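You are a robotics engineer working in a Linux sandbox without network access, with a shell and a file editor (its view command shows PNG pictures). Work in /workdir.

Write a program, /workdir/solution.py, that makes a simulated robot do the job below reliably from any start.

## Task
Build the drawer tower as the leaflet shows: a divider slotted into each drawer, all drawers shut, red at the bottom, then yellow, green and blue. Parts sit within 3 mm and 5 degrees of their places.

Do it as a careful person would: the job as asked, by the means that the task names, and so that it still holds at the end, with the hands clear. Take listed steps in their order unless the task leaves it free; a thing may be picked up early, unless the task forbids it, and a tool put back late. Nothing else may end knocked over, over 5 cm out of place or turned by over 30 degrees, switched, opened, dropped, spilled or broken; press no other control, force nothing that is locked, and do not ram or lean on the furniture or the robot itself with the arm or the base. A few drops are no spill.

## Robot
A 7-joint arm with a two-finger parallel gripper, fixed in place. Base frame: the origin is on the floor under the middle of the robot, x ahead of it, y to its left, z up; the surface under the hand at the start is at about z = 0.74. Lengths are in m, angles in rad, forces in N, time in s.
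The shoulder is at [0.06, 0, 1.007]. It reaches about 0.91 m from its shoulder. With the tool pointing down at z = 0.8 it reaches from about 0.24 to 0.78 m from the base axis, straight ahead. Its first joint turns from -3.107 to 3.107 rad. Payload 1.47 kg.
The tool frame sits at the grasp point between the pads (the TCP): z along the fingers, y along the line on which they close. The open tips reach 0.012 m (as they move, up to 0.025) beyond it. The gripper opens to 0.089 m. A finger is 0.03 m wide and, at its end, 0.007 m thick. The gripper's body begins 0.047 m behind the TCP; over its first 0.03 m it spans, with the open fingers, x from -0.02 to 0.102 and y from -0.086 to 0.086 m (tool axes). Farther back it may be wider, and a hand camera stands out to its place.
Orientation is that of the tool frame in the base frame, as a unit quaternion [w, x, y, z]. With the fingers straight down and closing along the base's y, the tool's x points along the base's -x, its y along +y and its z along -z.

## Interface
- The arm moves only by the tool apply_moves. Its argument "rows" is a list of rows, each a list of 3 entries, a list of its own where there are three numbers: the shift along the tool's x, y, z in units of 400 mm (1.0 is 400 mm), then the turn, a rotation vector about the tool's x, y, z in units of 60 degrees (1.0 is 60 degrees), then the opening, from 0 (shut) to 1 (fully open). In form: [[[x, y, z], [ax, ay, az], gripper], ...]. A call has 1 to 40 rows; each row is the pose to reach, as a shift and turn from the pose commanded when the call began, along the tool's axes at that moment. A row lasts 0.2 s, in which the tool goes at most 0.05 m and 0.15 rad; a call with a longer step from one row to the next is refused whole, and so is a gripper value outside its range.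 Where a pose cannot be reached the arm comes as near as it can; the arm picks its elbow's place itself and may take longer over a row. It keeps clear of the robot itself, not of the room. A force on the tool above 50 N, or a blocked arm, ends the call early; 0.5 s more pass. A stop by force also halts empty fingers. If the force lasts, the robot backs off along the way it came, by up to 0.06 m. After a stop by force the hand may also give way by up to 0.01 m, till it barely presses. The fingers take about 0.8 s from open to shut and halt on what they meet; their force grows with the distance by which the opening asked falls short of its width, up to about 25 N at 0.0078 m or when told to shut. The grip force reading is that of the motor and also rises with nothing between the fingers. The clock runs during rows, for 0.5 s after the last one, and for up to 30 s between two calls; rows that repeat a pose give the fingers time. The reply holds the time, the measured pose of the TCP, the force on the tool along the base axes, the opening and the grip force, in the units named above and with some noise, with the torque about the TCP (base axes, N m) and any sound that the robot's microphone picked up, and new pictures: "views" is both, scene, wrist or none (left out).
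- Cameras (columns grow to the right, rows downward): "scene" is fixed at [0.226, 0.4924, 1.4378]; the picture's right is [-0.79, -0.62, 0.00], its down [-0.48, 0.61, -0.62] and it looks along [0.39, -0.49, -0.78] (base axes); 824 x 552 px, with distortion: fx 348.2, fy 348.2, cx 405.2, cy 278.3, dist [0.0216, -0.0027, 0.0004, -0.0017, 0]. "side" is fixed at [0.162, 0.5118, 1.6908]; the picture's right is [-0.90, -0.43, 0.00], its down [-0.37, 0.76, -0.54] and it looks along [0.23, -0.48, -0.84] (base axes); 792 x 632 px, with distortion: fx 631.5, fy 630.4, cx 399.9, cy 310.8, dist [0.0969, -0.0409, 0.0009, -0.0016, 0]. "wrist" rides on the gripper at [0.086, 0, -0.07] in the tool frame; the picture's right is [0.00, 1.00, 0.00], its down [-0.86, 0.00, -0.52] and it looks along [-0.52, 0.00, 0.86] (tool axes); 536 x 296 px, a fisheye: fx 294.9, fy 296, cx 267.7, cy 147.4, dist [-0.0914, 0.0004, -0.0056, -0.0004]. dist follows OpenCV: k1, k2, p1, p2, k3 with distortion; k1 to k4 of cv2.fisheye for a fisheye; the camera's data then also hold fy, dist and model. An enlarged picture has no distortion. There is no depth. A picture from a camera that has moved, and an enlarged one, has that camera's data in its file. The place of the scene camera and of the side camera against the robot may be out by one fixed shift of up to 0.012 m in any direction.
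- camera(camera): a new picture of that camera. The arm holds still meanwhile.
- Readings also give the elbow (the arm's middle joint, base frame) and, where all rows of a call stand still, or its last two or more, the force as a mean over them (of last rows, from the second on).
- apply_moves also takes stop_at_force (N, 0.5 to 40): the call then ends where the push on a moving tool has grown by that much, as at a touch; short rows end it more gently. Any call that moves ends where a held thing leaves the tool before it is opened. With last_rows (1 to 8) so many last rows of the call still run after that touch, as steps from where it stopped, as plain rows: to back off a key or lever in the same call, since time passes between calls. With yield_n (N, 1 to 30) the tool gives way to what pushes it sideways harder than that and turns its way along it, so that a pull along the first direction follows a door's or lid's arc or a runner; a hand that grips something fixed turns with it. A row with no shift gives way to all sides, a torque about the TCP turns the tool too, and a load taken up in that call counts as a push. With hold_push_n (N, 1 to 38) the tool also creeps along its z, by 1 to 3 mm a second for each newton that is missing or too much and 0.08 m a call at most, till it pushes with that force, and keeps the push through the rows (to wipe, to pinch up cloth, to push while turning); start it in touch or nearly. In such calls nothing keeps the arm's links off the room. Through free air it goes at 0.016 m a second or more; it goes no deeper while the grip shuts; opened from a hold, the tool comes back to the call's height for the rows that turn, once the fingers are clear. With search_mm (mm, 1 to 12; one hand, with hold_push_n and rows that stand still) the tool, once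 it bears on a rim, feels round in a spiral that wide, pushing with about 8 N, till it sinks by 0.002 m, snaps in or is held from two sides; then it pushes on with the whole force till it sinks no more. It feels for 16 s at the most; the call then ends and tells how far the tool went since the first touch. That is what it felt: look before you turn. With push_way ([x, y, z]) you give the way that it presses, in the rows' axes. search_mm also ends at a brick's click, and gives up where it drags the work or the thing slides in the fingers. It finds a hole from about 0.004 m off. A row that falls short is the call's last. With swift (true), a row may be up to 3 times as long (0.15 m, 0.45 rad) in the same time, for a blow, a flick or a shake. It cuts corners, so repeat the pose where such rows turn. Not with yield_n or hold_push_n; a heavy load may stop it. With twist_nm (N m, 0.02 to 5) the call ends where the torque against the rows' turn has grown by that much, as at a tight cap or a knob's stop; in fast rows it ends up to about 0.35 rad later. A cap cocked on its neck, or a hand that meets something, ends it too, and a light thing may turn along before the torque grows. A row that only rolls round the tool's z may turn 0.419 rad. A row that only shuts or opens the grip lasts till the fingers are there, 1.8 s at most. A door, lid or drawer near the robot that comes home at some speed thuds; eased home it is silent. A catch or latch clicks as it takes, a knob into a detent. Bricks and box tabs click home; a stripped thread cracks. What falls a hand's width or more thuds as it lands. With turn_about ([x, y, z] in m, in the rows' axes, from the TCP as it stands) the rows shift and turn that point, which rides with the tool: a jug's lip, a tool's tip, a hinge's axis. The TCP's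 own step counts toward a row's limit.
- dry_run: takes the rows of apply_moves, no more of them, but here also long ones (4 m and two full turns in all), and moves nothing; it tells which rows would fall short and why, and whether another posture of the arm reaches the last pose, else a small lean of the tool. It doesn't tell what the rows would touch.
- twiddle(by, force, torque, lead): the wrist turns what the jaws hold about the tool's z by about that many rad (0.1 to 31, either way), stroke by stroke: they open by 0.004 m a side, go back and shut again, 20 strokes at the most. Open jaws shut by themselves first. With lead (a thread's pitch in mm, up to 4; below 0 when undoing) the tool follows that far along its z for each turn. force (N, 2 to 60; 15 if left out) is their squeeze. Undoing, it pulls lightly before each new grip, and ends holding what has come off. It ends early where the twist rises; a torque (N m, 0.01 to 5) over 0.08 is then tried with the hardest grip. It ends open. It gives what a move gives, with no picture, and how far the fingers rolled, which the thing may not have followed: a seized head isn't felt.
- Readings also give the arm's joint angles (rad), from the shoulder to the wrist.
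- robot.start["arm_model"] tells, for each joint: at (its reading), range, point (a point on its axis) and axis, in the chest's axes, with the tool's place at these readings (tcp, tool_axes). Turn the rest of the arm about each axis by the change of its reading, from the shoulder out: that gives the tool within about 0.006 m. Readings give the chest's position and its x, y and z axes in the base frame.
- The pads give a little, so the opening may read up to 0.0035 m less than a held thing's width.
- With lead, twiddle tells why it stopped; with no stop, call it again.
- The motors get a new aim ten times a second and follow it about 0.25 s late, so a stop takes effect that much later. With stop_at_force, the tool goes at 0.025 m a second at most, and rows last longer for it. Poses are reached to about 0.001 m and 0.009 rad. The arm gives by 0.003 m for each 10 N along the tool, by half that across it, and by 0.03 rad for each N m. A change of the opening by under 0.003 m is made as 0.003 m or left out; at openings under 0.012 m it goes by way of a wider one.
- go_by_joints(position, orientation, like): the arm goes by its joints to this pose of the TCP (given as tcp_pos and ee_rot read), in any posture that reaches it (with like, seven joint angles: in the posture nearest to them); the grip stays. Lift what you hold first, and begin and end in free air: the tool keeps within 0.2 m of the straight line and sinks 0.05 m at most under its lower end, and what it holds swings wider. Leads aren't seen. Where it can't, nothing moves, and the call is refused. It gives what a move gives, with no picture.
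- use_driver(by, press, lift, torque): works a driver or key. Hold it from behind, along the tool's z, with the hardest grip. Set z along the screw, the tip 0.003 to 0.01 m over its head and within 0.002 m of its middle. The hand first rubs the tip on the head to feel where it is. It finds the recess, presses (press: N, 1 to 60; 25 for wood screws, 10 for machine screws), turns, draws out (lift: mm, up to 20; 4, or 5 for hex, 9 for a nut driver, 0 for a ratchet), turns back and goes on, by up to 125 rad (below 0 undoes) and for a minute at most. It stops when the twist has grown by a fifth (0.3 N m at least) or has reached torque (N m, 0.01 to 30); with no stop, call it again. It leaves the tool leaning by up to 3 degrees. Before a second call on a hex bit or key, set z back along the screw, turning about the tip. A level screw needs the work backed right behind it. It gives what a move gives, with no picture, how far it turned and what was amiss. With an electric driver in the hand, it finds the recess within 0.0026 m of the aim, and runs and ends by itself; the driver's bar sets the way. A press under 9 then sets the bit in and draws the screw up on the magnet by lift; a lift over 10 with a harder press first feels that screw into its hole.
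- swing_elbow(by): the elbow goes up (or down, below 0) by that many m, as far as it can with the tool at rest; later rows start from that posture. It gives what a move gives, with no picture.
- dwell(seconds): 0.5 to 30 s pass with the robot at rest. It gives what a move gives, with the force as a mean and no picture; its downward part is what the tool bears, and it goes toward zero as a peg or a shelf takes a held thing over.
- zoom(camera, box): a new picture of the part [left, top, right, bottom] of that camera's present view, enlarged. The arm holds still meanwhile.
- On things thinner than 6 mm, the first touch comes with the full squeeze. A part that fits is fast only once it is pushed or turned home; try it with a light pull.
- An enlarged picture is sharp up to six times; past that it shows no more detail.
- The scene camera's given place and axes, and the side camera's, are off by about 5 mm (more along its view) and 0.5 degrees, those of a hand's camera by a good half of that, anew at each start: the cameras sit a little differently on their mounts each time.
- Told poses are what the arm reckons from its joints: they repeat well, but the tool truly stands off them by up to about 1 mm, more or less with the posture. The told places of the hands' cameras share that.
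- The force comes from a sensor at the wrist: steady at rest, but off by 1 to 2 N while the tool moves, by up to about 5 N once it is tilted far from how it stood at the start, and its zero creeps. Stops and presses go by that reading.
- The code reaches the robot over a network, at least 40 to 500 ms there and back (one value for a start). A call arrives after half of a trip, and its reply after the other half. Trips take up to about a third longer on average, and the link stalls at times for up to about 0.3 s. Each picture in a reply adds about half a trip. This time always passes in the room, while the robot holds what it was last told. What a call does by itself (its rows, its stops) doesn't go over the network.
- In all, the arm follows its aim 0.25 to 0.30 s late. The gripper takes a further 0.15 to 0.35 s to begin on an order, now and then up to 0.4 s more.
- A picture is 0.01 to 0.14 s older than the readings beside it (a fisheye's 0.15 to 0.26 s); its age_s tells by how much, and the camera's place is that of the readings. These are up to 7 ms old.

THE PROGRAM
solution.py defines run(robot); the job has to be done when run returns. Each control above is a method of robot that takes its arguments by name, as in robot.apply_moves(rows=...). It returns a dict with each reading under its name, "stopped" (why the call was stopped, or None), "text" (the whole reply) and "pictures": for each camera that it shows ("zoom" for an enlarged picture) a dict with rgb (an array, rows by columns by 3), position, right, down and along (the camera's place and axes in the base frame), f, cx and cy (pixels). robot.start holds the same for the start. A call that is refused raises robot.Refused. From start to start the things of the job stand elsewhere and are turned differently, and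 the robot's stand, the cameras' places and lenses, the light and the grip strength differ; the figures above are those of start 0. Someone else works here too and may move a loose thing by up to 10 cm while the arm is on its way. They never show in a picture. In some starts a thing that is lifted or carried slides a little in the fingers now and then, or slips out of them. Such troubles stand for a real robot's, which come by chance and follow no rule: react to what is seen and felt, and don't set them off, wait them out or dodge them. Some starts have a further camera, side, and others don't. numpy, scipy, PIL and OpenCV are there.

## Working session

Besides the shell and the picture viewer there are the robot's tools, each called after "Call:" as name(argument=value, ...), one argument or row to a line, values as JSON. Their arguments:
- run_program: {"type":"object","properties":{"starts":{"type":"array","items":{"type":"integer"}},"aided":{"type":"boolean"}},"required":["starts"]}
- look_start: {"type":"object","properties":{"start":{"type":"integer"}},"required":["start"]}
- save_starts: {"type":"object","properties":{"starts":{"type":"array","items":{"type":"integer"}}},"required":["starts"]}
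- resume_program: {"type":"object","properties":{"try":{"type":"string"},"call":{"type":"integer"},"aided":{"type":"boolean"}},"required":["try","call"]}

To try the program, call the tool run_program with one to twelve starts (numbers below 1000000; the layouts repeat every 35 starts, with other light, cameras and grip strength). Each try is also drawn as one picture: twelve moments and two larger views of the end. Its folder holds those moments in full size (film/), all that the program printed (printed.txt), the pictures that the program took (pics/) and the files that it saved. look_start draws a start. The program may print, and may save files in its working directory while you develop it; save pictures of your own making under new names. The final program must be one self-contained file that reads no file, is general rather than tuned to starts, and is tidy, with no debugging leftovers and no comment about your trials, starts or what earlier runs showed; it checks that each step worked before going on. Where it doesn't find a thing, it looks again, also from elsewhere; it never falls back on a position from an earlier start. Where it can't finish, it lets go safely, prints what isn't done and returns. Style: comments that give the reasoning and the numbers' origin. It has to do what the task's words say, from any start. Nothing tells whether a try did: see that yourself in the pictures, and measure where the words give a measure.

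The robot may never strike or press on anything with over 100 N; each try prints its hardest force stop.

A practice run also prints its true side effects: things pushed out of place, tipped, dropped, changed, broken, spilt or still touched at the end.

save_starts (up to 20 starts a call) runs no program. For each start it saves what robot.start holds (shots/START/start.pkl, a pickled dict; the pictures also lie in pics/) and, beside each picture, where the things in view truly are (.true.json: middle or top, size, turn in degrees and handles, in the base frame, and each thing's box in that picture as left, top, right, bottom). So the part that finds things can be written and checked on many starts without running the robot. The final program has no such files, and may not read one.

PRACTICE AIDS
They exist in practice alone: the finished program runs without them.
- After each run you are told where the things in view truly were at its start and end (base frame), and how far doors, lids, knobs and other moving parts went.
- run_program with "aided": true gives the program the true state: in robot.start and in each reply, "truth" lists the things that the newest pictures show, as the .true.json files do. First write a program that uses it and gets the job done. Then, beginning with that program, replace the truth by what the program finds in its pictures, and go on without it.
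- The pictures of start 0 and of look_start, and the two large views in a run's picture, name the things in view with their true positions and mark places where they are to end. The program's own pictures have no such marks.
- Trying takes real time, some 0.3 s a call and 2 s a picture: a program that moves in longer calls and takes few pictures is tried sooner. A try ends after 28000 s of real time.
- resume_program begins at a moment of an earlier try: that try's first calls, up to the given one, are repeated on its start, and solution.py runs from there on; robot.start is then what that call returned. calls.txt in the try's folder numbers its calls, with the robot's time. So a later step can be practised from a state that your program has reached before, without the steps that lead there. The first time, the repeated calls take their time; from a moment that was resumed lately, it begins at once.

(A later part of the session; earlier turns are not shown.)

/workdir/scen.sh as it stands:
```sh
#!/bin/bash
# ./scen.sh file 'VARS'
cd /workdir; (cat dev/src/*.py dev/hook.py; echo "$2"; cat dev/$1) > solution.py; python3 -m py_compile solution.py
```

Call:
run_program(
  starts=[2,8],
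  aided=true,
)

```text
start 2: the program ran to its end; ended at 391 s after 226 calls; force stops 0; side effects: none; picture: runs/022_start2/film.png
truly, at the start (base frame, m): weighted foot plate middle [0.705, -0.071, 0.749], turned -116.0 degrees; tier frame middle [0.478, 0.067, 0.763], turned -58.0 degrees; red stacking drawer middle [0.712, -0.38, 0.757], turned 164.0 degrees; black divider middle [0.474, -0.455, 0.758], turned -90.0 degrees; tier frame middle [0.678, 0.07, 0.763], turned -95.0 degrees; yellow stacking drawer middle [0.504, -0.185, 0.757], turned -108.0 degrees; black divider middle [0.51, -0.455, 0.758], turned -90.0 degrees; tier frame middle [0.546, 0.299, 0.763], turned -92.0 degrees; green stacking drawer middle [0.714, -0.219, 0.757], turned -98.0 degrees; black divider middle [0.546, -0.455, 0.758], turned -90.0 degrees; tier frame middle [0.733, 0.212, 0.763], turned 93.0 degrees; blue stacking drawer middle [0.527, -0.321, 0.757], turned -79.0 degrees; black divider middle [0.582, -0.455, 0.758], turned -90.0 degrees; tower top cover middle [0.732, -0.553, 0.754], turned 125.0 degrees
truly, at the end (base frame, m): weighted foot plate middle [0.705, -0.071, 0.749], turned -116.0 degrees; tier frame middle [0.478, 0.067, 0.763], turned -58.0 degrees; red stacking drawer middle [0.712, -0.38, 0.757], turned 164.0 degrees; black divider middle [0.474, -0.455, 0.758], turned -90.0 degrees; tier frame middle [0.678, 0.07, 0.763], turned -95.0 degrees; yellow stacking drawer middle [0.504, -0.185, 0.757], turned -108.0 degrees; black divider middle [0.51, -0.455, 0.758], turned -90.0 degrees; tier frame middle [0.509, 0.239, 0.763], turned -83.0 degrees; green stacking drawer middle [0.714, -0.219, 0.757], turned -98.0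 degrees; black divider middle [0.617, 0.19, 0.741], turned -111.0 degrees; tier frame middle [0.733, 0.212, 0.763], turned 93.0 degrees; blue stacking drawer middle [0.527, -0.321, 0.757], turned -79.0 degrees; black divider middle [0.582, -0.455, 0.758], turned -90.0 degrees; tower top cover middle [0.732, -0.553, 0.754], turned 125.0 degrees
truly, parts that move: door lever turns from 0 (shut) to 40 (open) degrees: -0 at the start, -0 to -0 on the way, -0 at the end

start 8: the program ran to its end; ended at 419 s after 224 calls; force stops 0; side effects: none; picture: runs/022_start8/film.png
truly, at the start (base frame, m): weighted foot plate middle [0.589, -0.034, 0.749], turned 79.0 degrees; tier frame middle [0.62, 0.139, 0.763], turned 46.0 degrees; red stacking drawer middle [0.779, -0.339, 0.757], turned -40.0 degrees; black divider middle [0.5, -0.446, 0.758], turned -94.0 degrees; tier frame middle [0.791, 0.037, 0.763], turned 88.0 degrees; yellow stacking drawer middle [0.544, -0.165, 0.757], turned -82.0 degrees; black divider middle [0.536, -0.448, 0.758], turned -94.0 degrees; tier frame middle [0.538, 0.378, 0.763], turned -86.0 degrees; green stacking drawer middle [0.749, -0.185, 0.757], turned -93.0 degrees; black divider middle [0.572, -0.451, 0.758], turned -94.0 degrees; tier frame middle [0.707, 0.324, 0.763], turned 56.0 degrees; blue stacking drawer middle [0.587, -0.292, 0.757], turned -92.0 degrees; black divider middle [0.608, -0.453, 0.758], turned -94.0 degrees; tower top cover middle [0.724, -0.532, 0.754], turned -57.0 degrees; divider block middle [0.554, -0.45, 0.746], turned -94.0 degrees
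truly, at the end (base frame, m): weighted foot plate middle [0.589, -0.034, 0.749], turned 79.0 degrees; tier frame middle [0.62, 0.139, 0.763], turned 46.0 degrees; red stacking drawer middle [0.779, -0.339, 0.757], turned -40.0 degrees; black divider middle [0.5, -0.446, 0.758], turned -94.0 degrees; tier frame middle [0.791, 0.037, 0.763], turned 88.0 degrees; yellow stacking drawer middle [0.544, -0.165, 0.757], turned -82.0 degrees; black divider middle [0.737, 0.163, 0.741], turned -110.0 degrees; tier frame middle [0.538, 0.378, 0.763], turned -86.0 degrees; green stacking drawer middle [0.749, -0.185, 0.757], turned -93.0 degrees; black divider middle [0.572, -0.451, 0.758], turned -94.0 degrees; tier frame middle [0.707, 0.324, 0.763], turned 56.0 degrees; blue stacking drawer middle [0.587, -0.292, 0.757], turned -92.0 degrees; black divider middle [0.608, -0.453, 0.758], turned -94.0 degrees; tower top cover middle [0.724, -0.532, 0.754], turned -57.0 degrees; drawer tower leaflet middle [0.974, -0.054, 0.873], turned -92.0 degrees
truly, parts that move: door lever turns from 0 (shut) to 40 (open) degrees: -0 at the start, -0 to -0 on the way, -0 at the end
```

```bash
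cd /workdir; grep -h TRIAL runs/022_start*/log.txt
```

```text
TRIAL ax 0 lean 0 short 2 press 1 r 0.59 m 0.68 touch 0.5 roll -3 Ft 0.4 F0 0.2 closed w 28.1 gf 4.6 F 2.6 dz 0.7 lifted w 27.7 gf 3.7 F -0.1
TRIAL ax 0 lean 0 short 4.5 press 1 r 0.59 m 0.67 touch 0.5 roll -3 Ft 0.8 F0 0.4 closed w 28.1 gf 10.0 F 2.4 dz 0.5 lifted w 28.1 gf 9.6 F -0.4
TRIAL ax 0 lean 0 short 10 press 1 r 0.59 m 0.62 touch 0.5 roll -4 Ft 1.0 F0 0.5 closed w 28.1 gf 24.2 F 2.5 dz 0.4 lifted w 18.0 gf 0.1 F -0.1
TRIAL ax 1 lean 0 short 2 press 1 r 0.59 m 0.71 touch 0.3 roll 3 Ft 0.5 F0 0.2 closed w 63.4 gf 4.2 F 2.8 dz 2.1 lifted w 63.4 gf 4.3 F -0.1
TRIAL ax 1 lean 0 short 4.5 press 1 r 0.59 m 0.71 touch 0.1 roll 3 Ft 1.2 F0 0.9 closed w 63.4 gf 10.6 F 2.8 dz 2.5 lifted w 63.4 gf 9.1 F -0.3
TRIAL ax 1 lean 0 short 10 press 1 r 0.59 m 0.73 touch 0.4 roll 3 Ft 0.8 F0 0.5 closed w 63.4 gf 24.3 F 3.2 dz 2.2 lifted w 63.4 gf 23.7 F 0.3
TRIAL ax 0 lean 0 short 2 press 3 r 0.59 m 0.67 touch 0.7 roll -2 Ft 0.6 F0 3.7 closed w 28.1 gf 5.4 F 6.1 dz 0.3 lifted w 28.1 gf 5.1 F 0.0
TRIAL ax 0 lean 0 short 4.5 press 3 r 0.59 m 0.67 touch 0.6 roll -2 Ft 1.2 F0 4.2 closed w 28.1 gf 10.5 F 5.4 dz 0.3 lifted w 28.1 gf 10.6 F 0.1
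TRIAL ax 0 lean 0 short 10 press 3 r 0.59 m 0.69 touch 0.4 roll 0 Ft 0.8 F0 4.0 closed w 28.1 gf 23.7 F 5.5 dz 0.3 lifted w 28.1 gf 23.2 F 0.0
TRIAL ax 1 lean 0 short 2 press 3 r 0.59 m 0.74 touch 0.2 roll 0 Ft 0.6 F0 2.9 closed w 63.4 gf 4.4 F 7.2 dz 2.0 lifted w 63.4 gf 4.4 F 0.1
TRIAL ax 1 lean 0 short 4.5 press 3 r 0.59 m 0.70 touch 0.2 roll -2 Ft 0.8 F0 3.2 closed w 63.4 gf 12.4 F 6.3 dz 1.9 lifted w 63.4 gf 11.3 F 0.2
TRIAL ax 1 lean 0 short 10 press 3 r 0.59 m 0.71 touch 0.2 roll 0 Ft 1.1 F0 4.0 closed w 63.4 gf 27.1 F 6.9 dz 2.2 lifted w 63.4 gf 27.5 F 0.2
TRIAL ax 0 lean 0 short 2 press 1 r 0.69 m 0.76 touch 0.5 roll 1 Ft 0.9 F0 0.4 closed w 27.3 gf 2.6 F 2.7 dz 0.7 lifted w 26.1 gf 0.0 F 0.0
TRIAL ax 0 lean 0 short 4.5 press 1 r 0.70 m 0.80 touch 0.3 roll 1 Ft 1.1 F0 1.9 closed w 26.1 gf 6.4 F 3.8 dz 2.4 lifted w 23.0 gf 0.1 F 0.2
TRIAL ax 0 lean 0 short 10 press 1 r 0.70 m 0.79 touch 0.4 roll 3 Ft 0.3 F0 0.4 closed w 17.9 gf 0.2 F 4.7 dz 2.8 lifted w 18.3 gf 0.1 F 0.0
TRIAL ax 1 lean 0 short 2 press 1 r 0.70 m 0.79 touch 0.3 roll -4 Ft 0.6 F0 0.3 closed w 62.0 gf 2.9 F 3.1 dz 2.5 lifted w 61.2 gf 0.1 F 0.1
TRIAL ax 1 lean 0 short 4.5 press 1 r 0.70 m 0.78 touch 0.4 roll -4 Ft 0.5 F0 0.3 closed w 59.7 gf 3.5 F 5.2 dz 4.6 lifted w 58.5 gf 0.1 F 0.1
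TRIAL ax 1 lean 0 short 10 press 1 r 0.70 m 0.77 touch 0.4 roll -2 Ft 1.0 F0 0.1 closed w 53.8 gf 1.7 F 5.9 dz 5.3 lifted w 53.0 gf 0.0 F 0.1
TRIAL ax 0 lean 0 short 2 press 3 r 0.70 m 0.78 touch 0.5 roll 0 Ft 0.6 F0 4.1 closed w 27.3 gf 4.4 F 5.1 dz 0.3 lifted w 25.7 gf 0.0 F 0.0
TRIAL ax 0 lean 0 short 4.5 press 3 r 0.70 m 0.79 touch 0.4 roll 0 Ft 0.8 F0 4.5 closed w 26.9 gf 7.5 F 5.3 dz 1.7 lifted w 23.8 gf 0.0 F -0.1
TRIAL ax 0 lean 0 short 10 press 3 r 0.70 m 0.81 touch 0.6 roll 4 Ft 0.8 F0 2.6 closed w 17.9 gf 1.2 F 6.4 dz 2.3 lifted w 17.5 gf 0.1 F 0.0
TRIAL ax 1 lean 0 short 2 press 3 r 0.70 m 0.78 touch 0.2 roll -1 Ft 1.0 F0 2.0 closed w 62.4 gf 4.2 F 6.0 dz 2.3 lifted w 60.8 gf 0.0 F -0.1
TRIAL ax 1 lean 0 short 4.5 press 3 r 0.70 m 0.79 touch 0.3 roll -1 Ft 0.7 F0 2.6 closed w 63.2 gf 9.5 F 5.3 dz 2.4 lifted w 58.9 gf 0.0 F -0.1
TRIAL ax 1 lean 0 short 10 press 3 r 0.70 m 0.76 touch 0.2 roll -1 Ft 1.1 F0 3.5 closed w 63.2 gf 24.4 F 5.3 dz 2.3 lifted w 63.2 gf 24.5 F -0.2
```

```bash
cd /workdir; ./scen.sh scen_pinch.py "RAD=.69; TRIALS=[(a,l,s,p) for l,p in ((.15,2),(.35,2),(.6,2),(0,6),(.35,6)) for a in (0,1) for s in (4.5,10)]"
```

```text
(no output)
```

Call:
run_program(
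  starts=[8],
  aided=true,
)

```text
start 8: the program ran to its end; ended at 611 s after 338 calls; force stops 0; side effects: none; picture: runs/023_start8/film.png
truly, at the start (base frame, m): weighted foot plate middle [0.589, -0.034, 0.749], turned 79.0 degrees; tier frame middle [0.62, 0.139, 0.763], turned 46.0 degrees; red stacking drawer middle [0.779, -0.339, 0.757], turned -40.0 degrees; black divider middle [0.5, -0.446, 0.758], turned -94.0 degrees; tier frame middle [0.791, 0.037, 0.763], turned 88.0 degrees; yellow stacking drawer middle [0.544, -0.165, 0.757], turned -82.0 degrees; black divider middle [0.536, -0.448, 0.758], turned -94.0 degrees; tier frame middle [0.538, 0.378, 0.763], turned -86.0 degrees; green stacking drawer middle [0.749, -0.185, 0.757], turned -93.0 degrees; black divider middle [0.572, -0.451, 0.758], turned -94.0 degrees; tier frame middle [0.707, 0.324, 0.763], turned 56.0 degrees; blue stacking drawer middle [0.587, -0.292, 0.757], turned -92.0 degrees; black divider middle [0.608, -0.453, 0.758], turned -94.0 degrees; tower top cover middle [0.724, -0.532, 0.754], turned -57.0 degrees; divider block middle [0.554, -0.45, 0.746], turned -94.0 degrees
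truly, at the end (base frame, m): weighted foot plate middle [0.589, -0.034, 0.749], turned 79.0 degrees; tier frame middle [0.606, 0.191, 0.763], turned 45.0 degrees; red stacking drawer middle [0.779, -0.339, 0.757], turned -40.0 degrees; black divider middle [0.5, -0.446, 0.758], turned -93.0 degrees; tier frame middle [0.791, 0.037, 0.763], turned 88.0 degrees; yellow stacking drawer middle [0.544, -0.165, 0.757], turned -82.0 degrees; black divider middle [0.742, 0.171, 0.741], turned -121.0 degrees; tier frame middle [0.538, 0.378, 0.763], turned -86.0 degrees; green stacking drawer middle [0.749, -0.185, 0.757], turned -93.0 degrees; black divider middle [0.572, -0.451, 0.758], turned -94.0 degrees; tier frame middle [0.707, 0.324, 0.763], turned 56.0 degrees; blue stacking drawer middle [0.587, -0.292, 0.757], turned -92.0 degrees; black divider middle [0.608, -0.453, 0.758], turned -93.0 degrees; tower top cover middle [0.724, -0.532, 0.754], turned -57.0 degrees; drawer tower leaflet middle [0.974, -0.054, 0.873], turned -92.0 degrees
truly, parts that move: door lever turns from 0 (shut) to 40 (open) degrees: -0 at the start, -0 to -0 on the way, -0 at the end
```

```bash
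cd /workdir; grep -h TRIAL runs/023_start*/log.txt
```

```text
TRIAL ax 0 lean 0.15 short 4.5 press 2 r 0.70 m 0.76 touch 0.5 roll 1 Ft 0.9 F0 2.1 closed w 28.1 gf 10.5 F 4.6 dz 0.5 lifted w 28.1 gf 11.0 F 0.3
TRIAL ax 0 lean 0.15 short 10 press 2 r 0.70 m 0.81 touch 0.3 roll -1 Ft 0.7 F0 2.3 closed w 28.1 gf 24.1 F 4.2 dz 0.5 lifted w 28.1 gf 24.2 F 0.4
TRIAL ax 1 lean 0.15 short 4.5 press 2 r 0.70 m 0.78 touch 0.4 roll 1 Ft 0.6 F0 1.6 closed w 63.2 gf 9.3 F 4.2 dz 1.9 lifted w 63.2 gf 9.4 F -0.7
TRIAL ax 1 lean 0.15 short 10 press 2 r 0.70 m 0.80 touch 0.2 roll 1 Ft 0.1 F0 1.6 closed w 63.2 gf 25.2 F 3.7 dz 2.1 lifted w 63.2 gf 25.0 F -0.7
TRIAL ax 0 lean 0.35 short 4.5 press 2 r 0.70 m 0.74 touch 0.4 roll -1 Ft 0.9 F0 3.4 closed w 28.1 gf 9.7 F 4.2 dz 0.4 lifted w 28.1 gf 10.2 F 0.1
TRIAL ax 0 lean 0.35 short 10 press 2 r 0.70 m 0.74 touch 0.4 roll 2 Ft 1.6 F0 3.2 closed w 28.1 gf 24.2 F 4.2 dz 0.4 lifted w 28.1 gf 23.6 F 0.3
TRIAL ax 1 lean 0.35 short 4.5 press 2 r 0.70 m 0.76 touch 0.0 roll -1 Ft -0.4 F0 0.7 closed w 63.2 gf 10.2 F 3.8 dz 2.1 lifted w 63.2 gf 9.3 F -1.0
TRIAL ax 1 lean 0.35 short 10 press 2 r 0.70 m 0.77 touch 0.2 roll 1 Ft -0.3 F0 0.7 closed w 63.2 gf 23.9 F 4.0 dz 2.2 lifted w 63.2 gf 24.0 F -1.4
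TRIAL ax 0 lean 0.6 short 4.5 press 2 r 0.70 m 0.77 touch 0.5 roll 1 Ft 1.7 F0 3.7 closed w 28.1 gf 11.0 F 4.5 dz 0.3 lifted w 28.1 gf 10.3 F 0.8
TRIAL ax 0 lean 0.6 short 10 press 2 r 0.70 m 0.78 touch 0.4 roll -1 Ft 1.5 F0 4.4 closed w 28.1 gf 23.5 F 4.6 dz 0.4 lifted w 28.1 gf 24.3 F 1.0
TRIAL ax 1 lean 0.6 short 4.5 press 2 r 0.70 m 0.73 touch 0.3 roll 0 Ft -0.6 F0 0.7 closed w 63.2 gf 11.3 F 4.9 dz 1.5 lifted w 63.2 gf 9.6 F -1.6
TRIAL ax 1 lean 0.6 short 10 press 2 r 0.70 m 0.75 touch 0.2 roll -0 Ft -0.9 F0 0.6 closed w 63.2 gf 24.9 F 2.8 dz 1.9 lifted w 63.2 gf 23.9 F -1.3
TRIAL ax 0 lean 0 short 4.5 press 6 r 0.70 m 0.82 touch 0.3 roll 1 Ft 1.1 F0 6.5 closed w 26.9 gf 10.1 F 7.7 dz 0.7 lifted w 23.0 gf 0.0 F -0.2
TRIAL ax 0 lean 0 short 10 press 6 r 0.70 m 0.82 touch 0.7 roll 2 Ft 0.5 F0 6.5 closed w 21.5 gf 9.8 F 9.6 dz 2.2 lifted w 17.9 gf 0.1 F 0.0
TRIAL ax 1 lean 0 short 4.5 press 6 r 0.71 m 0.81 touch 0.5 roll -2 Ft 0.6 F0 5.9 closed w 61.2 gf 7.0 F 9.0 dz 3.5 lifted w 58.9 gf 0.0 F 0.5
TRIAL ax 1 lean 0 short 10 press 6 r 0.71 m 0.81 touch 0.5 roll 0 Ft 0.5 F0 6.2 closed w 63.2 gf 25.0 F 8.7 dz 1.8 lifted w 63.2 gf 24.9 F -0.2
TRIAL ax 0 lean 0.35 short 4.5 press 6 r 0.70 m 0.75 touch 0.3 roll 7 Ft 1.0 F0 6.6 closed w 28.1 gf 10.4 F 8.1 dz 0.4 lifted w 28.1 gf 9.9 F 0.4
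TRIAL ax 0 lean 0.35 short 10 press 6 r 0.70 m 0.74 touch 0.6 roll 5 Ft 0.8 F0 6.8 closed w 28.1 gf 25.6 F 8.5 dz 0.3 lifted w 28.1 gf 24.7 F 0.2
TRIAL ax 1 lean 0.35 short 4.5 press 6 r 0.70 m 0.78 touch 0.4 roll 1 Ft -0.1 F0 5.5 closed w 63.2 gf 10.8 F 7.7 dz 1.5 lifted w 63.2 gf 9.7 F -1.1
TRIAL ax 1 lean 0.35 short 10 press 6 r 0.70 m 0.76 touch 0.3 roll 0 Ft -0.3 F0 5.1 closed w 63.2 gf 27.3 F 7.8 dz 1.9 lifted w 63.2 gf 26.4 F -1.4
```

```bash
cd /workdir; grep -n "j6 -" runs/019_start4/log.txt | head -1; n=$(grep -n "j6 -" runs/019_start4/log.txt | head -1 | cut -d: -f1); sed -n "$((n-6)),$((n+30))p" runs/019_start4/log.txt | cut -c1-210; cat dev/src/25_fallen.py
```

```text
212:  t=534 go/travel n=37 z=0.8034 err [-0.  -0.1  0.2 -0.7 -7.3  0.3] F [-0.8, 0.1, -0.4] w 0.07 j3 0.62 j6 -1.51 j7 -0.57  
  t=517 go/travel n=18 z=0.9296 err [ 0.  -0.8 -0.4 -3.5 -2.8  0.2] F [-0.5, 0.5, -0.1] w 0.0887 j3 0.26 j6 1.03 j7 -2.11  
PRINT found divider w 0.75 m 0.78 n 0.87 s 0.73 c 0.03 k 2.0 tilt 1.56 [590.  50. 742.]
PRINT off 1
> stand_up divider  cpu 115
> reach_down divider  ('grip', array([-0. , 22. , 29.3]), 0.0) cpu 116
  t=525 grip/_gi n=2 z=0.9295 err [-0.1 -0.5 -0.4 -3.5 -2.8  0.2] F [-0.6, 0.6, -0.2] w 0.07 j3 0.26 j6 1.03 j7 -2.11  
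  t=534 go/travel n=37 z=0.8034 err [-0.  -0.1  0.2 -0.7 -7.3  0.3] F [-0.8, 0.1, -0.4] w 0.07 j3 0.62 j6 -1.51 j7 -0.57  
  t=536 swing j3 0.62 -> 0.10 [0.3 1.  0. ] 
    fit v[70] reach_down divider m=0.83 seen=0.67 f=952 d [ 0.3  0.   0.   0.  -2.2  0. ]
  t=537 go/line n=2 z=0.8032 err [-0.2 -0.2  0.  -0.5 -3.2  6.8] F [-0.7, -0.1, -0.5] w 0.07 j3 0.10 j6 -1.19 j7 -0.63  
  t=540 feel/reach_down n=11 z=0.7627 err [ 0.3  0.1  1.8 -1.4 -2.7  8.3] F [-0.7, 0.0, 0.3] w 0.07 j3 0.10 j6 -1.17 j7 -0.57 stopped in row 11: the force on the tool changed by as much as was asked; the comman
  t=541 reach_down/w n=1 z=0.7627 err [ 0.   0.   0.3 -0.5 -3.2  6.8] F [-0.9, 0.0, 0.1] w 0.07 j3 0.10 j6 -1.17 j7 -0.57  
  t=543 grip/_gi n=2 z=0.7636 err [-0.2  0.1  1.2 -2.5 -3.1  5.1] F [-1.0, -0.4, 2.4] w 0.0632 j3 0.10 j6 -1.18 j7 -0.58  
  t=546 go/line n=9 z=0.8390 err [-0.5 -0.5 -0.4 -1.2 -0.8  5.5] F [-0.6, -0.1, -0.5] w 0.0632 j3 0.13 j6 -1.22 j7 -0.69  
  t=551 go/travel n=24 z=0.8478 err [ 0.6 -0.1  0.2  0.4 -1.1  2.6] F [-0.3, 0.4, -0.8] w 0.0632 j3 1.09 j6 -1.22 j7 -1.41  
  t=553 swing j3 1.09 -> 0.80 [0.2 0.  0.2] 
    fit v[71] measure_load divider m=0.90 seen=0.58 f=787 d [-0.9 -0.2 -0.3 12.4 -0.  -2.8]
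    fit v[71] measure_load divider m=0.91 seen=0.59 f=787 d [ 0.  -0.  -0.1 23.8 -0.  -2.2]
  t=555 go/line n=5 z=0.7806 err [-0.2  0.1 -0.  -5.7 -4.6  1.6] F [-0.3, 0.2, -0.8] w 0.0632 j3 1.01 j6 -1.11 j7 -1.49  
  t=556 swing j3 1.01 -> 0.74 [ 0.4 -0.7  0.1] 
  t=558 go/settle n=4 z=0.7806 err [-0.1 -0.2 -0.   1.4 -4.5  6.1] F [-0.2, 0.3, -0.7] w 0.0632 j3 0.81 j6 -1.09 j7 -1.63  
  t=559 swing j3 0.81 -> 0.73 [ 0.  -0.2  0. ] 
  t=560 go/settle n=4 z=0.7805 err [-0.1 -0.2 -0.1  1.4 -3.7  3.4] F [-0.6, 0.2, -0.5] w 0.0632 j3 0.74 j6 -1.09 j7 -1.67  
  t=562 swing j3 0.74 -> 0.74 [0. 0. 0.] 
  t=563 go/settle n=4 z=0.7804 err [-0.4  0.4 -0.2  1.4 -3.7  3.4] F [-0.6, 0.4, -0.5] w 0.0632 j3 0.80 j6 -1.09 j7 -1.63  
  t=564 swing j3 0.80 -> 0.73 [ 0.2 -0.3  0.1] 
  t=566 go/settle n=4 z=0.7802 err [-0.4  0.4 -0.4  1.4 -4.5  6.1] F [-0.4, 0.3, -0.7] w 0.0632 j3 0.77 j6 -1.09 j7 -1.65  
  t=567 swing j3 0.77 -> 0.77 [ 0.1 -0.1  0.1] 
> set_down cpu 117
  t=568 feel/set_down n=3 z=0.7708 err [ 0.1  0.4  1.9  1.4 -3.7  3.4] F [-0.4, 0.5, 0.3] w 0.0632 j3 0.86 j6 -1.09 j7 -1.60 stopped in row 3: the force on the tool changed by as much as was asked; the commande
  t=570 grip/_gi n=2 z=0.7708 err [ 0.   0.   0.   1.4 -3.7  3.4] F [-0.4, 0.6, -0.6] w 0.0704 j3 0.86 j6 -1.09 j7 -1.60  
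  t=572 go/line n=6 z=0.8163 err [-0.1 -0.2  0.5  1.4 -3.7  3.4] F [-0.2, 0.6, -0.6] w 0.0704 j3 1.03 j6 -1.16 j7 -1.48  
  t=573 swing j3 1.03 -> 0.78 [ 0.1 -0.2 -0.1] 
> search divider cpu 117
  t=575 grip/_gi n=2 z=0.8162 err [-0.  -0.2  0.3  1.4 -3.7  3.4] F [-0.3, 0.4, -0.8] w 0.0884 j3 0.78 j6 -1.13 j7 -1.63  
  t=579 go/travel n=14 z=0.9302 err [-1.1 -0.2  0.2 -2.4 -3.8  5.5] F [-0.4, 0.4, -0.1] w 0.0884 j3 0.67 j6 -1.39 j7 -0.71  
  t=580 swing j3 0.67 -> 0.35 [ 0.2  0.1 -0.2] 


# ---------------------------------------------------------------- finding a fallen part

LIKELY, CERTAIN = 0.28, 0.45          # a find on the part is worth 0.5 or more where it is in full view


class Strokes:
    """The straight edges in a view that no known thing accounts for."""

    BINS = 12

    def __init__(self, view, things):
        self.view = view
        known = np.zeros(view.open.shape, np.uint8)
        for thing in things:
            if isinstance(thing.shape, Shape):
                points = apply(thing.T, thing.shape.points)
                seen = view.shows(points, things)
                half = 1.6 * MM * thing.shape.ways[seen] @ thing.T[:3, :3].T
                ends = np.stack([view.project(points[seen] + sign * half) for sign in (-1, 1)], 1)
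                width = 2 * MM * view.f / norm(thing.middle - view.eye)
                cv2.polylines(known, np.rint(ends).astype(np.int32), False, 1, int(width) + 1)
        finder = cv2.createLineSegmentDetector()
        found = [finder.detect(np.clip(view.image[..., channel], 0, 255).astype(np.uint8))[0] for channel in range(3)]
        ends = np.vstack([np.zeros((0, 1, 4))] + [f for f in found if f is not None]).reshape(-1, 2, 2)
        ends = ends[norm(ends[:, 1] - ends[:, 0], axis=1) > 0.03 * view.f]
        line = np.linspace(ends[:, 0], ends[:, 1], 12, axis=1)
        across = unit(ends[:, 1] - ends[:, 0])[:, None, ::-1] * [1.5, -1.5]
        u, v = np.clip(np.rint(line), 0, np.array(known.shape[::-1]) - 1).astype(int).T
        # The grain of the wood and the rims of soft shadows are fainter than a part's edges.
        contrast = np.median(norm(view.sample(line + across) - view.sample(line - across), axis=2), axis=1)
        ends = ends[(contrast > 7) & ((view.open & (known == 0))[v, u].mean(0) > 0.4)]
        rays = np.dstack([(ends - view.centre) / view.f, np.ones((len(ends), 2))]) @ view.T[:3, :3].T
        for easel in [thing for thing in things if thing.shape is EASEL]:
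            back = inv(easel.T)
            off = EASEL.entry(apply(back, view.eye), rays.mean(1) @ back[:3, :3].T) == np.inf
            ends, rays = ends[off], rays[off]
        self.rays = rays
        # For each direction, a map of how far each pixel is from a stroke that runs about that way.
        self.maps, bins = [], self.bin_of(ends[:, 1] - ends[:, 0])
        for k in range(self.BINS):
            blank = np.ones_like(known)
            cv2.polylines(blank, np.rint(ends[(bins - k + 1) % self.BINS <= 2]).astype(np.int32), False, 0)
            self.maps.append(cv2.distanceTransform(blank, cv2.DIST_L2, 3))
        self.maps = np.array(self.maps)

    def bin_of(self, ways):
        return np.floor(np.arctan2(ways[:, 1], ways[:, 0]) / np.pi * self.BINS).astype(int) % self.BINS

    def nearness(self, points, ways, reach):
        """For each bit of edge, from 1 on a stroke that runs its way to 0 at that reach from one."""
        uv = self.view.project(points)
        u, v = np.clip(np.rint(uv), 0, np.array(self.maps.shape[:0:-1]) - 1).astype(int).T
        pixels = self.maps[self.bin_of(self.view.project(points + MM * ways) - uv), v, u]
        return np.maximum(0, 1 - pixels / self.view.f * norm(points - self.view.eye, axis=1) / reach)


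def edges_in_space(strokes, spot):
    """The ends of the edges near a spot on which two views agree, and which another bears out."""
    found = []
    for a, b in itertools.combinations(strokes, 2):
        i, j = np.indices((len(a.rays), len(b.rays))).reshape(2, -1)
        planes = [unit(np.cross(rays[:, 0], rays[:, 1])) for rays in (a.rays[i], b.rays[j])]
        way = np.cross(*planes)
        good = norm(way, axis=1) > 0.15
        way = unit(way[good])
        # Each stroke's ends lie where their rays pierce the other stroke's plane.
        ends = []
        for own, rays, other, plane in ((a, a.rays[i], b, planes[1]), (b, b.rays[j], a, planes[0])):
            length = (plane[good] @ (other.view.eye - own.view.eye))[:, None] / np.einsum('nkj,nj->nk', rays[good], plane[good])
            ends.append(own.view.eye + length[..., None] * rays[good])
        spans = np.sort(np.einsum('vnkj,nj->vnk', np.array(ends) - ends[0][:, :1], way), axis=2)
        span = np.c_[spans[..., 0].max(0), spans[..., 1].min(0)]
        ends = ends[0][:, :1] + span[..., None] * way[:, None]
        found.append(ends[(span[:, 1] - span[:, 0] > 0.012) & (ends[..., 2].min(1) > TABLE - 3 * MM)
                          & (norm(ends - spot, axis=2).max(1) < 0.2)])
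    ends = np.vstack([np.zeros((0, 2, 3))] + found)
    points = np.linspace(ends[:, 0], ends[:, 1], 6, axis=1).reshape(-1, 3)
    ways = np.repeat(unit(ends[:, 1] - ends[:, 0]), 6, 0)
    votes = sum(s.nearness(points, ways, 1.5 * MM).reshape(-1, 6).mean(1) for s in strokes)
    worth = (votes - 0.45 * len(strokes)) * norm(ends[:, 1] - ends[:, 0], axis=1)
    kept = []
    for k in np.argsort(-worth)[:np.count_nonzero(worth > 0)]:
        if len(kept) < 80 and all(min(np.abs(ends[k] - e).max(), np.abs(ends[k] - e[::-1]).max()) > 4 * MM for e in kept):
            kept.append(ends[k])
    return kept


def corner_pose(origin, first, second):
    second = unit(second - (second @ first) * first)
    return pose(origin, np.c_[first, second, np.cross(first, second)])


def corners_among(edges):
    """A pose for each two edges that meet square, with its x and y along them."""
    for a, b in itertools.combinations(edges, 2):
        a, b = (a, b) if norm(a[1] - a[0]) > norm(b[1] - b[0]) else (b, a)
        first, second = unit(a[1] - a[0]), unit(b[1] - b[0])
        origin = a[0] + ((b.mean(0) - a[0]) @ first) * first
        if (abs(first @ second) < 0.15 and norm(np.cross(origin - b[0], second)) < 5 * MM
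                and max(norm(e - origin, axis=1).min() for e in (a, b)) < 0.03):
            yield corner_pose(origin, *(way * np.sign((e.mean(0) - origin) @ way) for e, way in ((a, first), (b, second))))


def likely_poses(shape, strokes, spot, count):
    """Takes each corner among the new edges for each corner of a part, and keeps what fits best."""
    inward = -np.sign(shape.body - shape.body.mean(0))
    own = inv([corner_pose(corner, *(np.eye(3) * signs)[list(pair)]) for corner, signs in zip(shape.body, inward)
               for pair in itertools.permutations(range(3), 2)])
    trials = np.reshape([corner @ own for corner in corners_among(edges_in_space(strokes, spot))], (-1, 4, 4))
    trials = trials[(trials[:, 2, :3] @ shape.body.T + trials[:, 2, 3:]).min(1) > TABLE - 6 * MM]
    some = np.random.default_rng(0).choice(np.flatnonzero(shape.convex), 100)
    points = np.einsum('nij,kj->nki', trials[:, :3, :3], shape.points[some]) + trials[:, None, :3, 3]
    ways = np.einsum('nij,kj->nki', trials[:, :3, :3], shape.ways[some])
    worth = sum(s.nearness(points.reshape(-1, 3), ways.reshape(-1, 3), 4 * MM) for s in strokes)
    poses = []
    for T in trials[np.argsort(-worth.reshape(-1, len(some)).sum(1))]:
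        if not any(alike(shape, T, U, 5 * MM, 0.1) for U in poses):
            poses.append(T)
            if len(poses) == count:
                break
    return poses


def strangeness(part, T, views, things):
    """How far the hue of a part's upward faces at T is from its own; upright ones mirror their surroundings."""
    axis = np.abs(T[2, :3]).argmax()
    shares = np.insert(list(itertools.product((0.2, 0.35, 0.5, 0.65, 0.8), repeat=2)), axis, T[2, axis] > 0, axis=1)
    shape = part.shape
    points = (shape.lo[:, None] + shares * (shape.hi - shape.lo)[:, None]).reshape(-1, 3)
    return np.median(norm(hue(colours_at(apply(T, points), views, [Thing('', shape, T), *things]))
                          - hue(COLOURS[part.name]), axis=1))


def novelty(shape, T, strokes, things):
    """The share of a part's visible edges at T that lie on strokes."""
    points, ways = apply(T, shape.points[shape.convex]), shape.ways[shape.convex] @ T[:3, :3].T
    near = [s.nearness(points, ways, 2 * MM)[s.view.shows(points, [Thing('', shape, T), *things])] for s in strokes]
    return np.hstack([0, *near]).mean()


def find_fallen(views, part, spot, guesses, things):
    """The best pose for a part that has fallen near a spot, however it lies, as (worth, pose)."""
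    shape, strokes = part.shape, [Strokes(view, things) for view in views]

    def worth(fit):
        # A shadow has the part's outline, but not its colour; and two things cannot be in one place.
        points = apply(fit.T, shape.surface)
        sunk = max(TABLE - points[:, 2].min(), -room_for(points, np.zeros(len(points)), things) / 2, 2 * MM)
        taken = any(thing.shape is shape and norm(thing.middle - points.mean(0)) < 0.015 for thing in things)
        fit.parts = (fit.match, novelty(shape, fit.T, strokes, things), fit.seen / len(views), strangeness(part, fit.T, views, things), sunk * 1e3)
        return ((fit.match + novelty(shape, fit.T, strokes, things)) / 2 * (fit.seen / len(views)) ** 0.25
                - 0.6 * strangeness(part, fit.T, views, things) - 30 * (sunk - 2 * MM) - taken)

    def best_of(starts, shift, turn):
        return max((Fit(shape, T, views, any_way(shift, turn), things) for T in starts), key=worth)

    fit = best_of(likely_poses(shape, strokes, spot, 16) + guesses, 4 * MM, 0.08)
    # Its body has the same outline after half a turn about any of its axes.
    middle = pose(shape.body.mean(0))
    fit = best_of([fit.T @ middle @ pose(turn=np.pi * axis) @ inv(middle) for axis in np.eye(4)[:, :3]], 3 * MM, 0.04)
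    print('found', part.name, 'w %.2f' % worth(fit), 'm %.2f n %.2f s %.2f c %.2f k %.1f' % fit.parts, 'tilt %.2f' % tilt_of(min(same_poses(shape, fit.T), key=tilt_of)), np.round(apply(fit.T, shape.middle) * 1e3))
    return worth(fit), min(same_poses(shape, fit.T), key=tilt_of)
```

```bash
cd /workdir; grep -h "held thing left" runs/01[123]_start*/log.txt | cut -c1-60 | head -20; cat dev/ev.sh sm.sh
```

```text
  t=648 go/travel n=22 z=0.8490 err [  15.2  -61.8   -2.2   
PRINT Trouble: a move was stopped: stopped in row 10: the he
  t=229 go/pick n=9 z=0.8511 err [ 0.4  0.1  0.6  0.2 -2.8  
PRINT Trouble: a move was stopped: stopped in row 9: the hel
  t=567 go/travel n=39 z=0.9362 err [ 29.7 114.   -0.3   0.8
PRINT Trouble: a move was stopped: stopped in row 32: the he
  t=462 go/travel n=23 z=0.8904 err [-28.1 160.   -5.7   1.5
PRINT Trouble: a move was stopped: stopped in row 13: the he
  t=260 go/travel n=69 z=0.8595 err [  -83.9  -337.8     3.3
PRINT Setback: a move ended early: stopped in row 4: the hel
  t=314 go/pick n=10 z=0.8497 err [-0.2 -0.3  0.6 -2.1  1.9 
PRINT Setback: a move ended early: stopped in row 10: the he
  t=561 go/pick n=9 z=0.8488 err [-0.7  0.3 -0.2  0.  -0.   
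PRINT Setback: a move ended early: stopped in row 9: the hel
  t=716 go/travel n=26 z=0.9599 err [-139.  -355.3   29.8   
PRINT Setback: a move ended early: stopped in row 7: the hel
  t=871 go/travel n=39 z=0.8590 err [ -12.4  272.   -91.2   
PRINT Setback: a move ended early: stopped in row 16: the he
#!/bin/bash
# events of runs: dev/ev.sh 017 [width]
for d in /workdir/runs/$1*; do echo "== $(basename $d) $(grep END $d/log.txt)"; grep -E "^DROP|^PRINT|^> (reach_down|drag|shift|make_room|put_down)|Error|left the tool" $d/log.txt | grep -v "(injected)" | sed -E 's/^PRINT //; s/^> ([a-z_]+).*/[\1]/; s/ m [0-9.]+ n [0-9.]+ s [0-9.]+ c [0-9.]+ k [0-9.]+//; s/found divider/f/; s/^  t=([0-9]+) .*left the tool.*/NATURAL t=\1/' | cut -c1-${2:-110} | tr '\n' ';' | sed 's/DROP/\nDROP/g; s/NATURAL/\nNATURAL/g'; echo; done
#!/bin/bash
# summary of runs: ./sm.sh 010
for d in /workdir/runs/$1_start*; do echo "== $(basename $d) $(grep END $d/log.txt) parks $(grep -c '> park' $d/log.txt) feels $(grep -c 'feel/build_in\|feel/lower' $d/log.txt)"; grep -E "Trouble|Setback|Not built|Error|Refused|not done|left the|thud" $d/log.txt | cut -c1-${2:-200}; done
```

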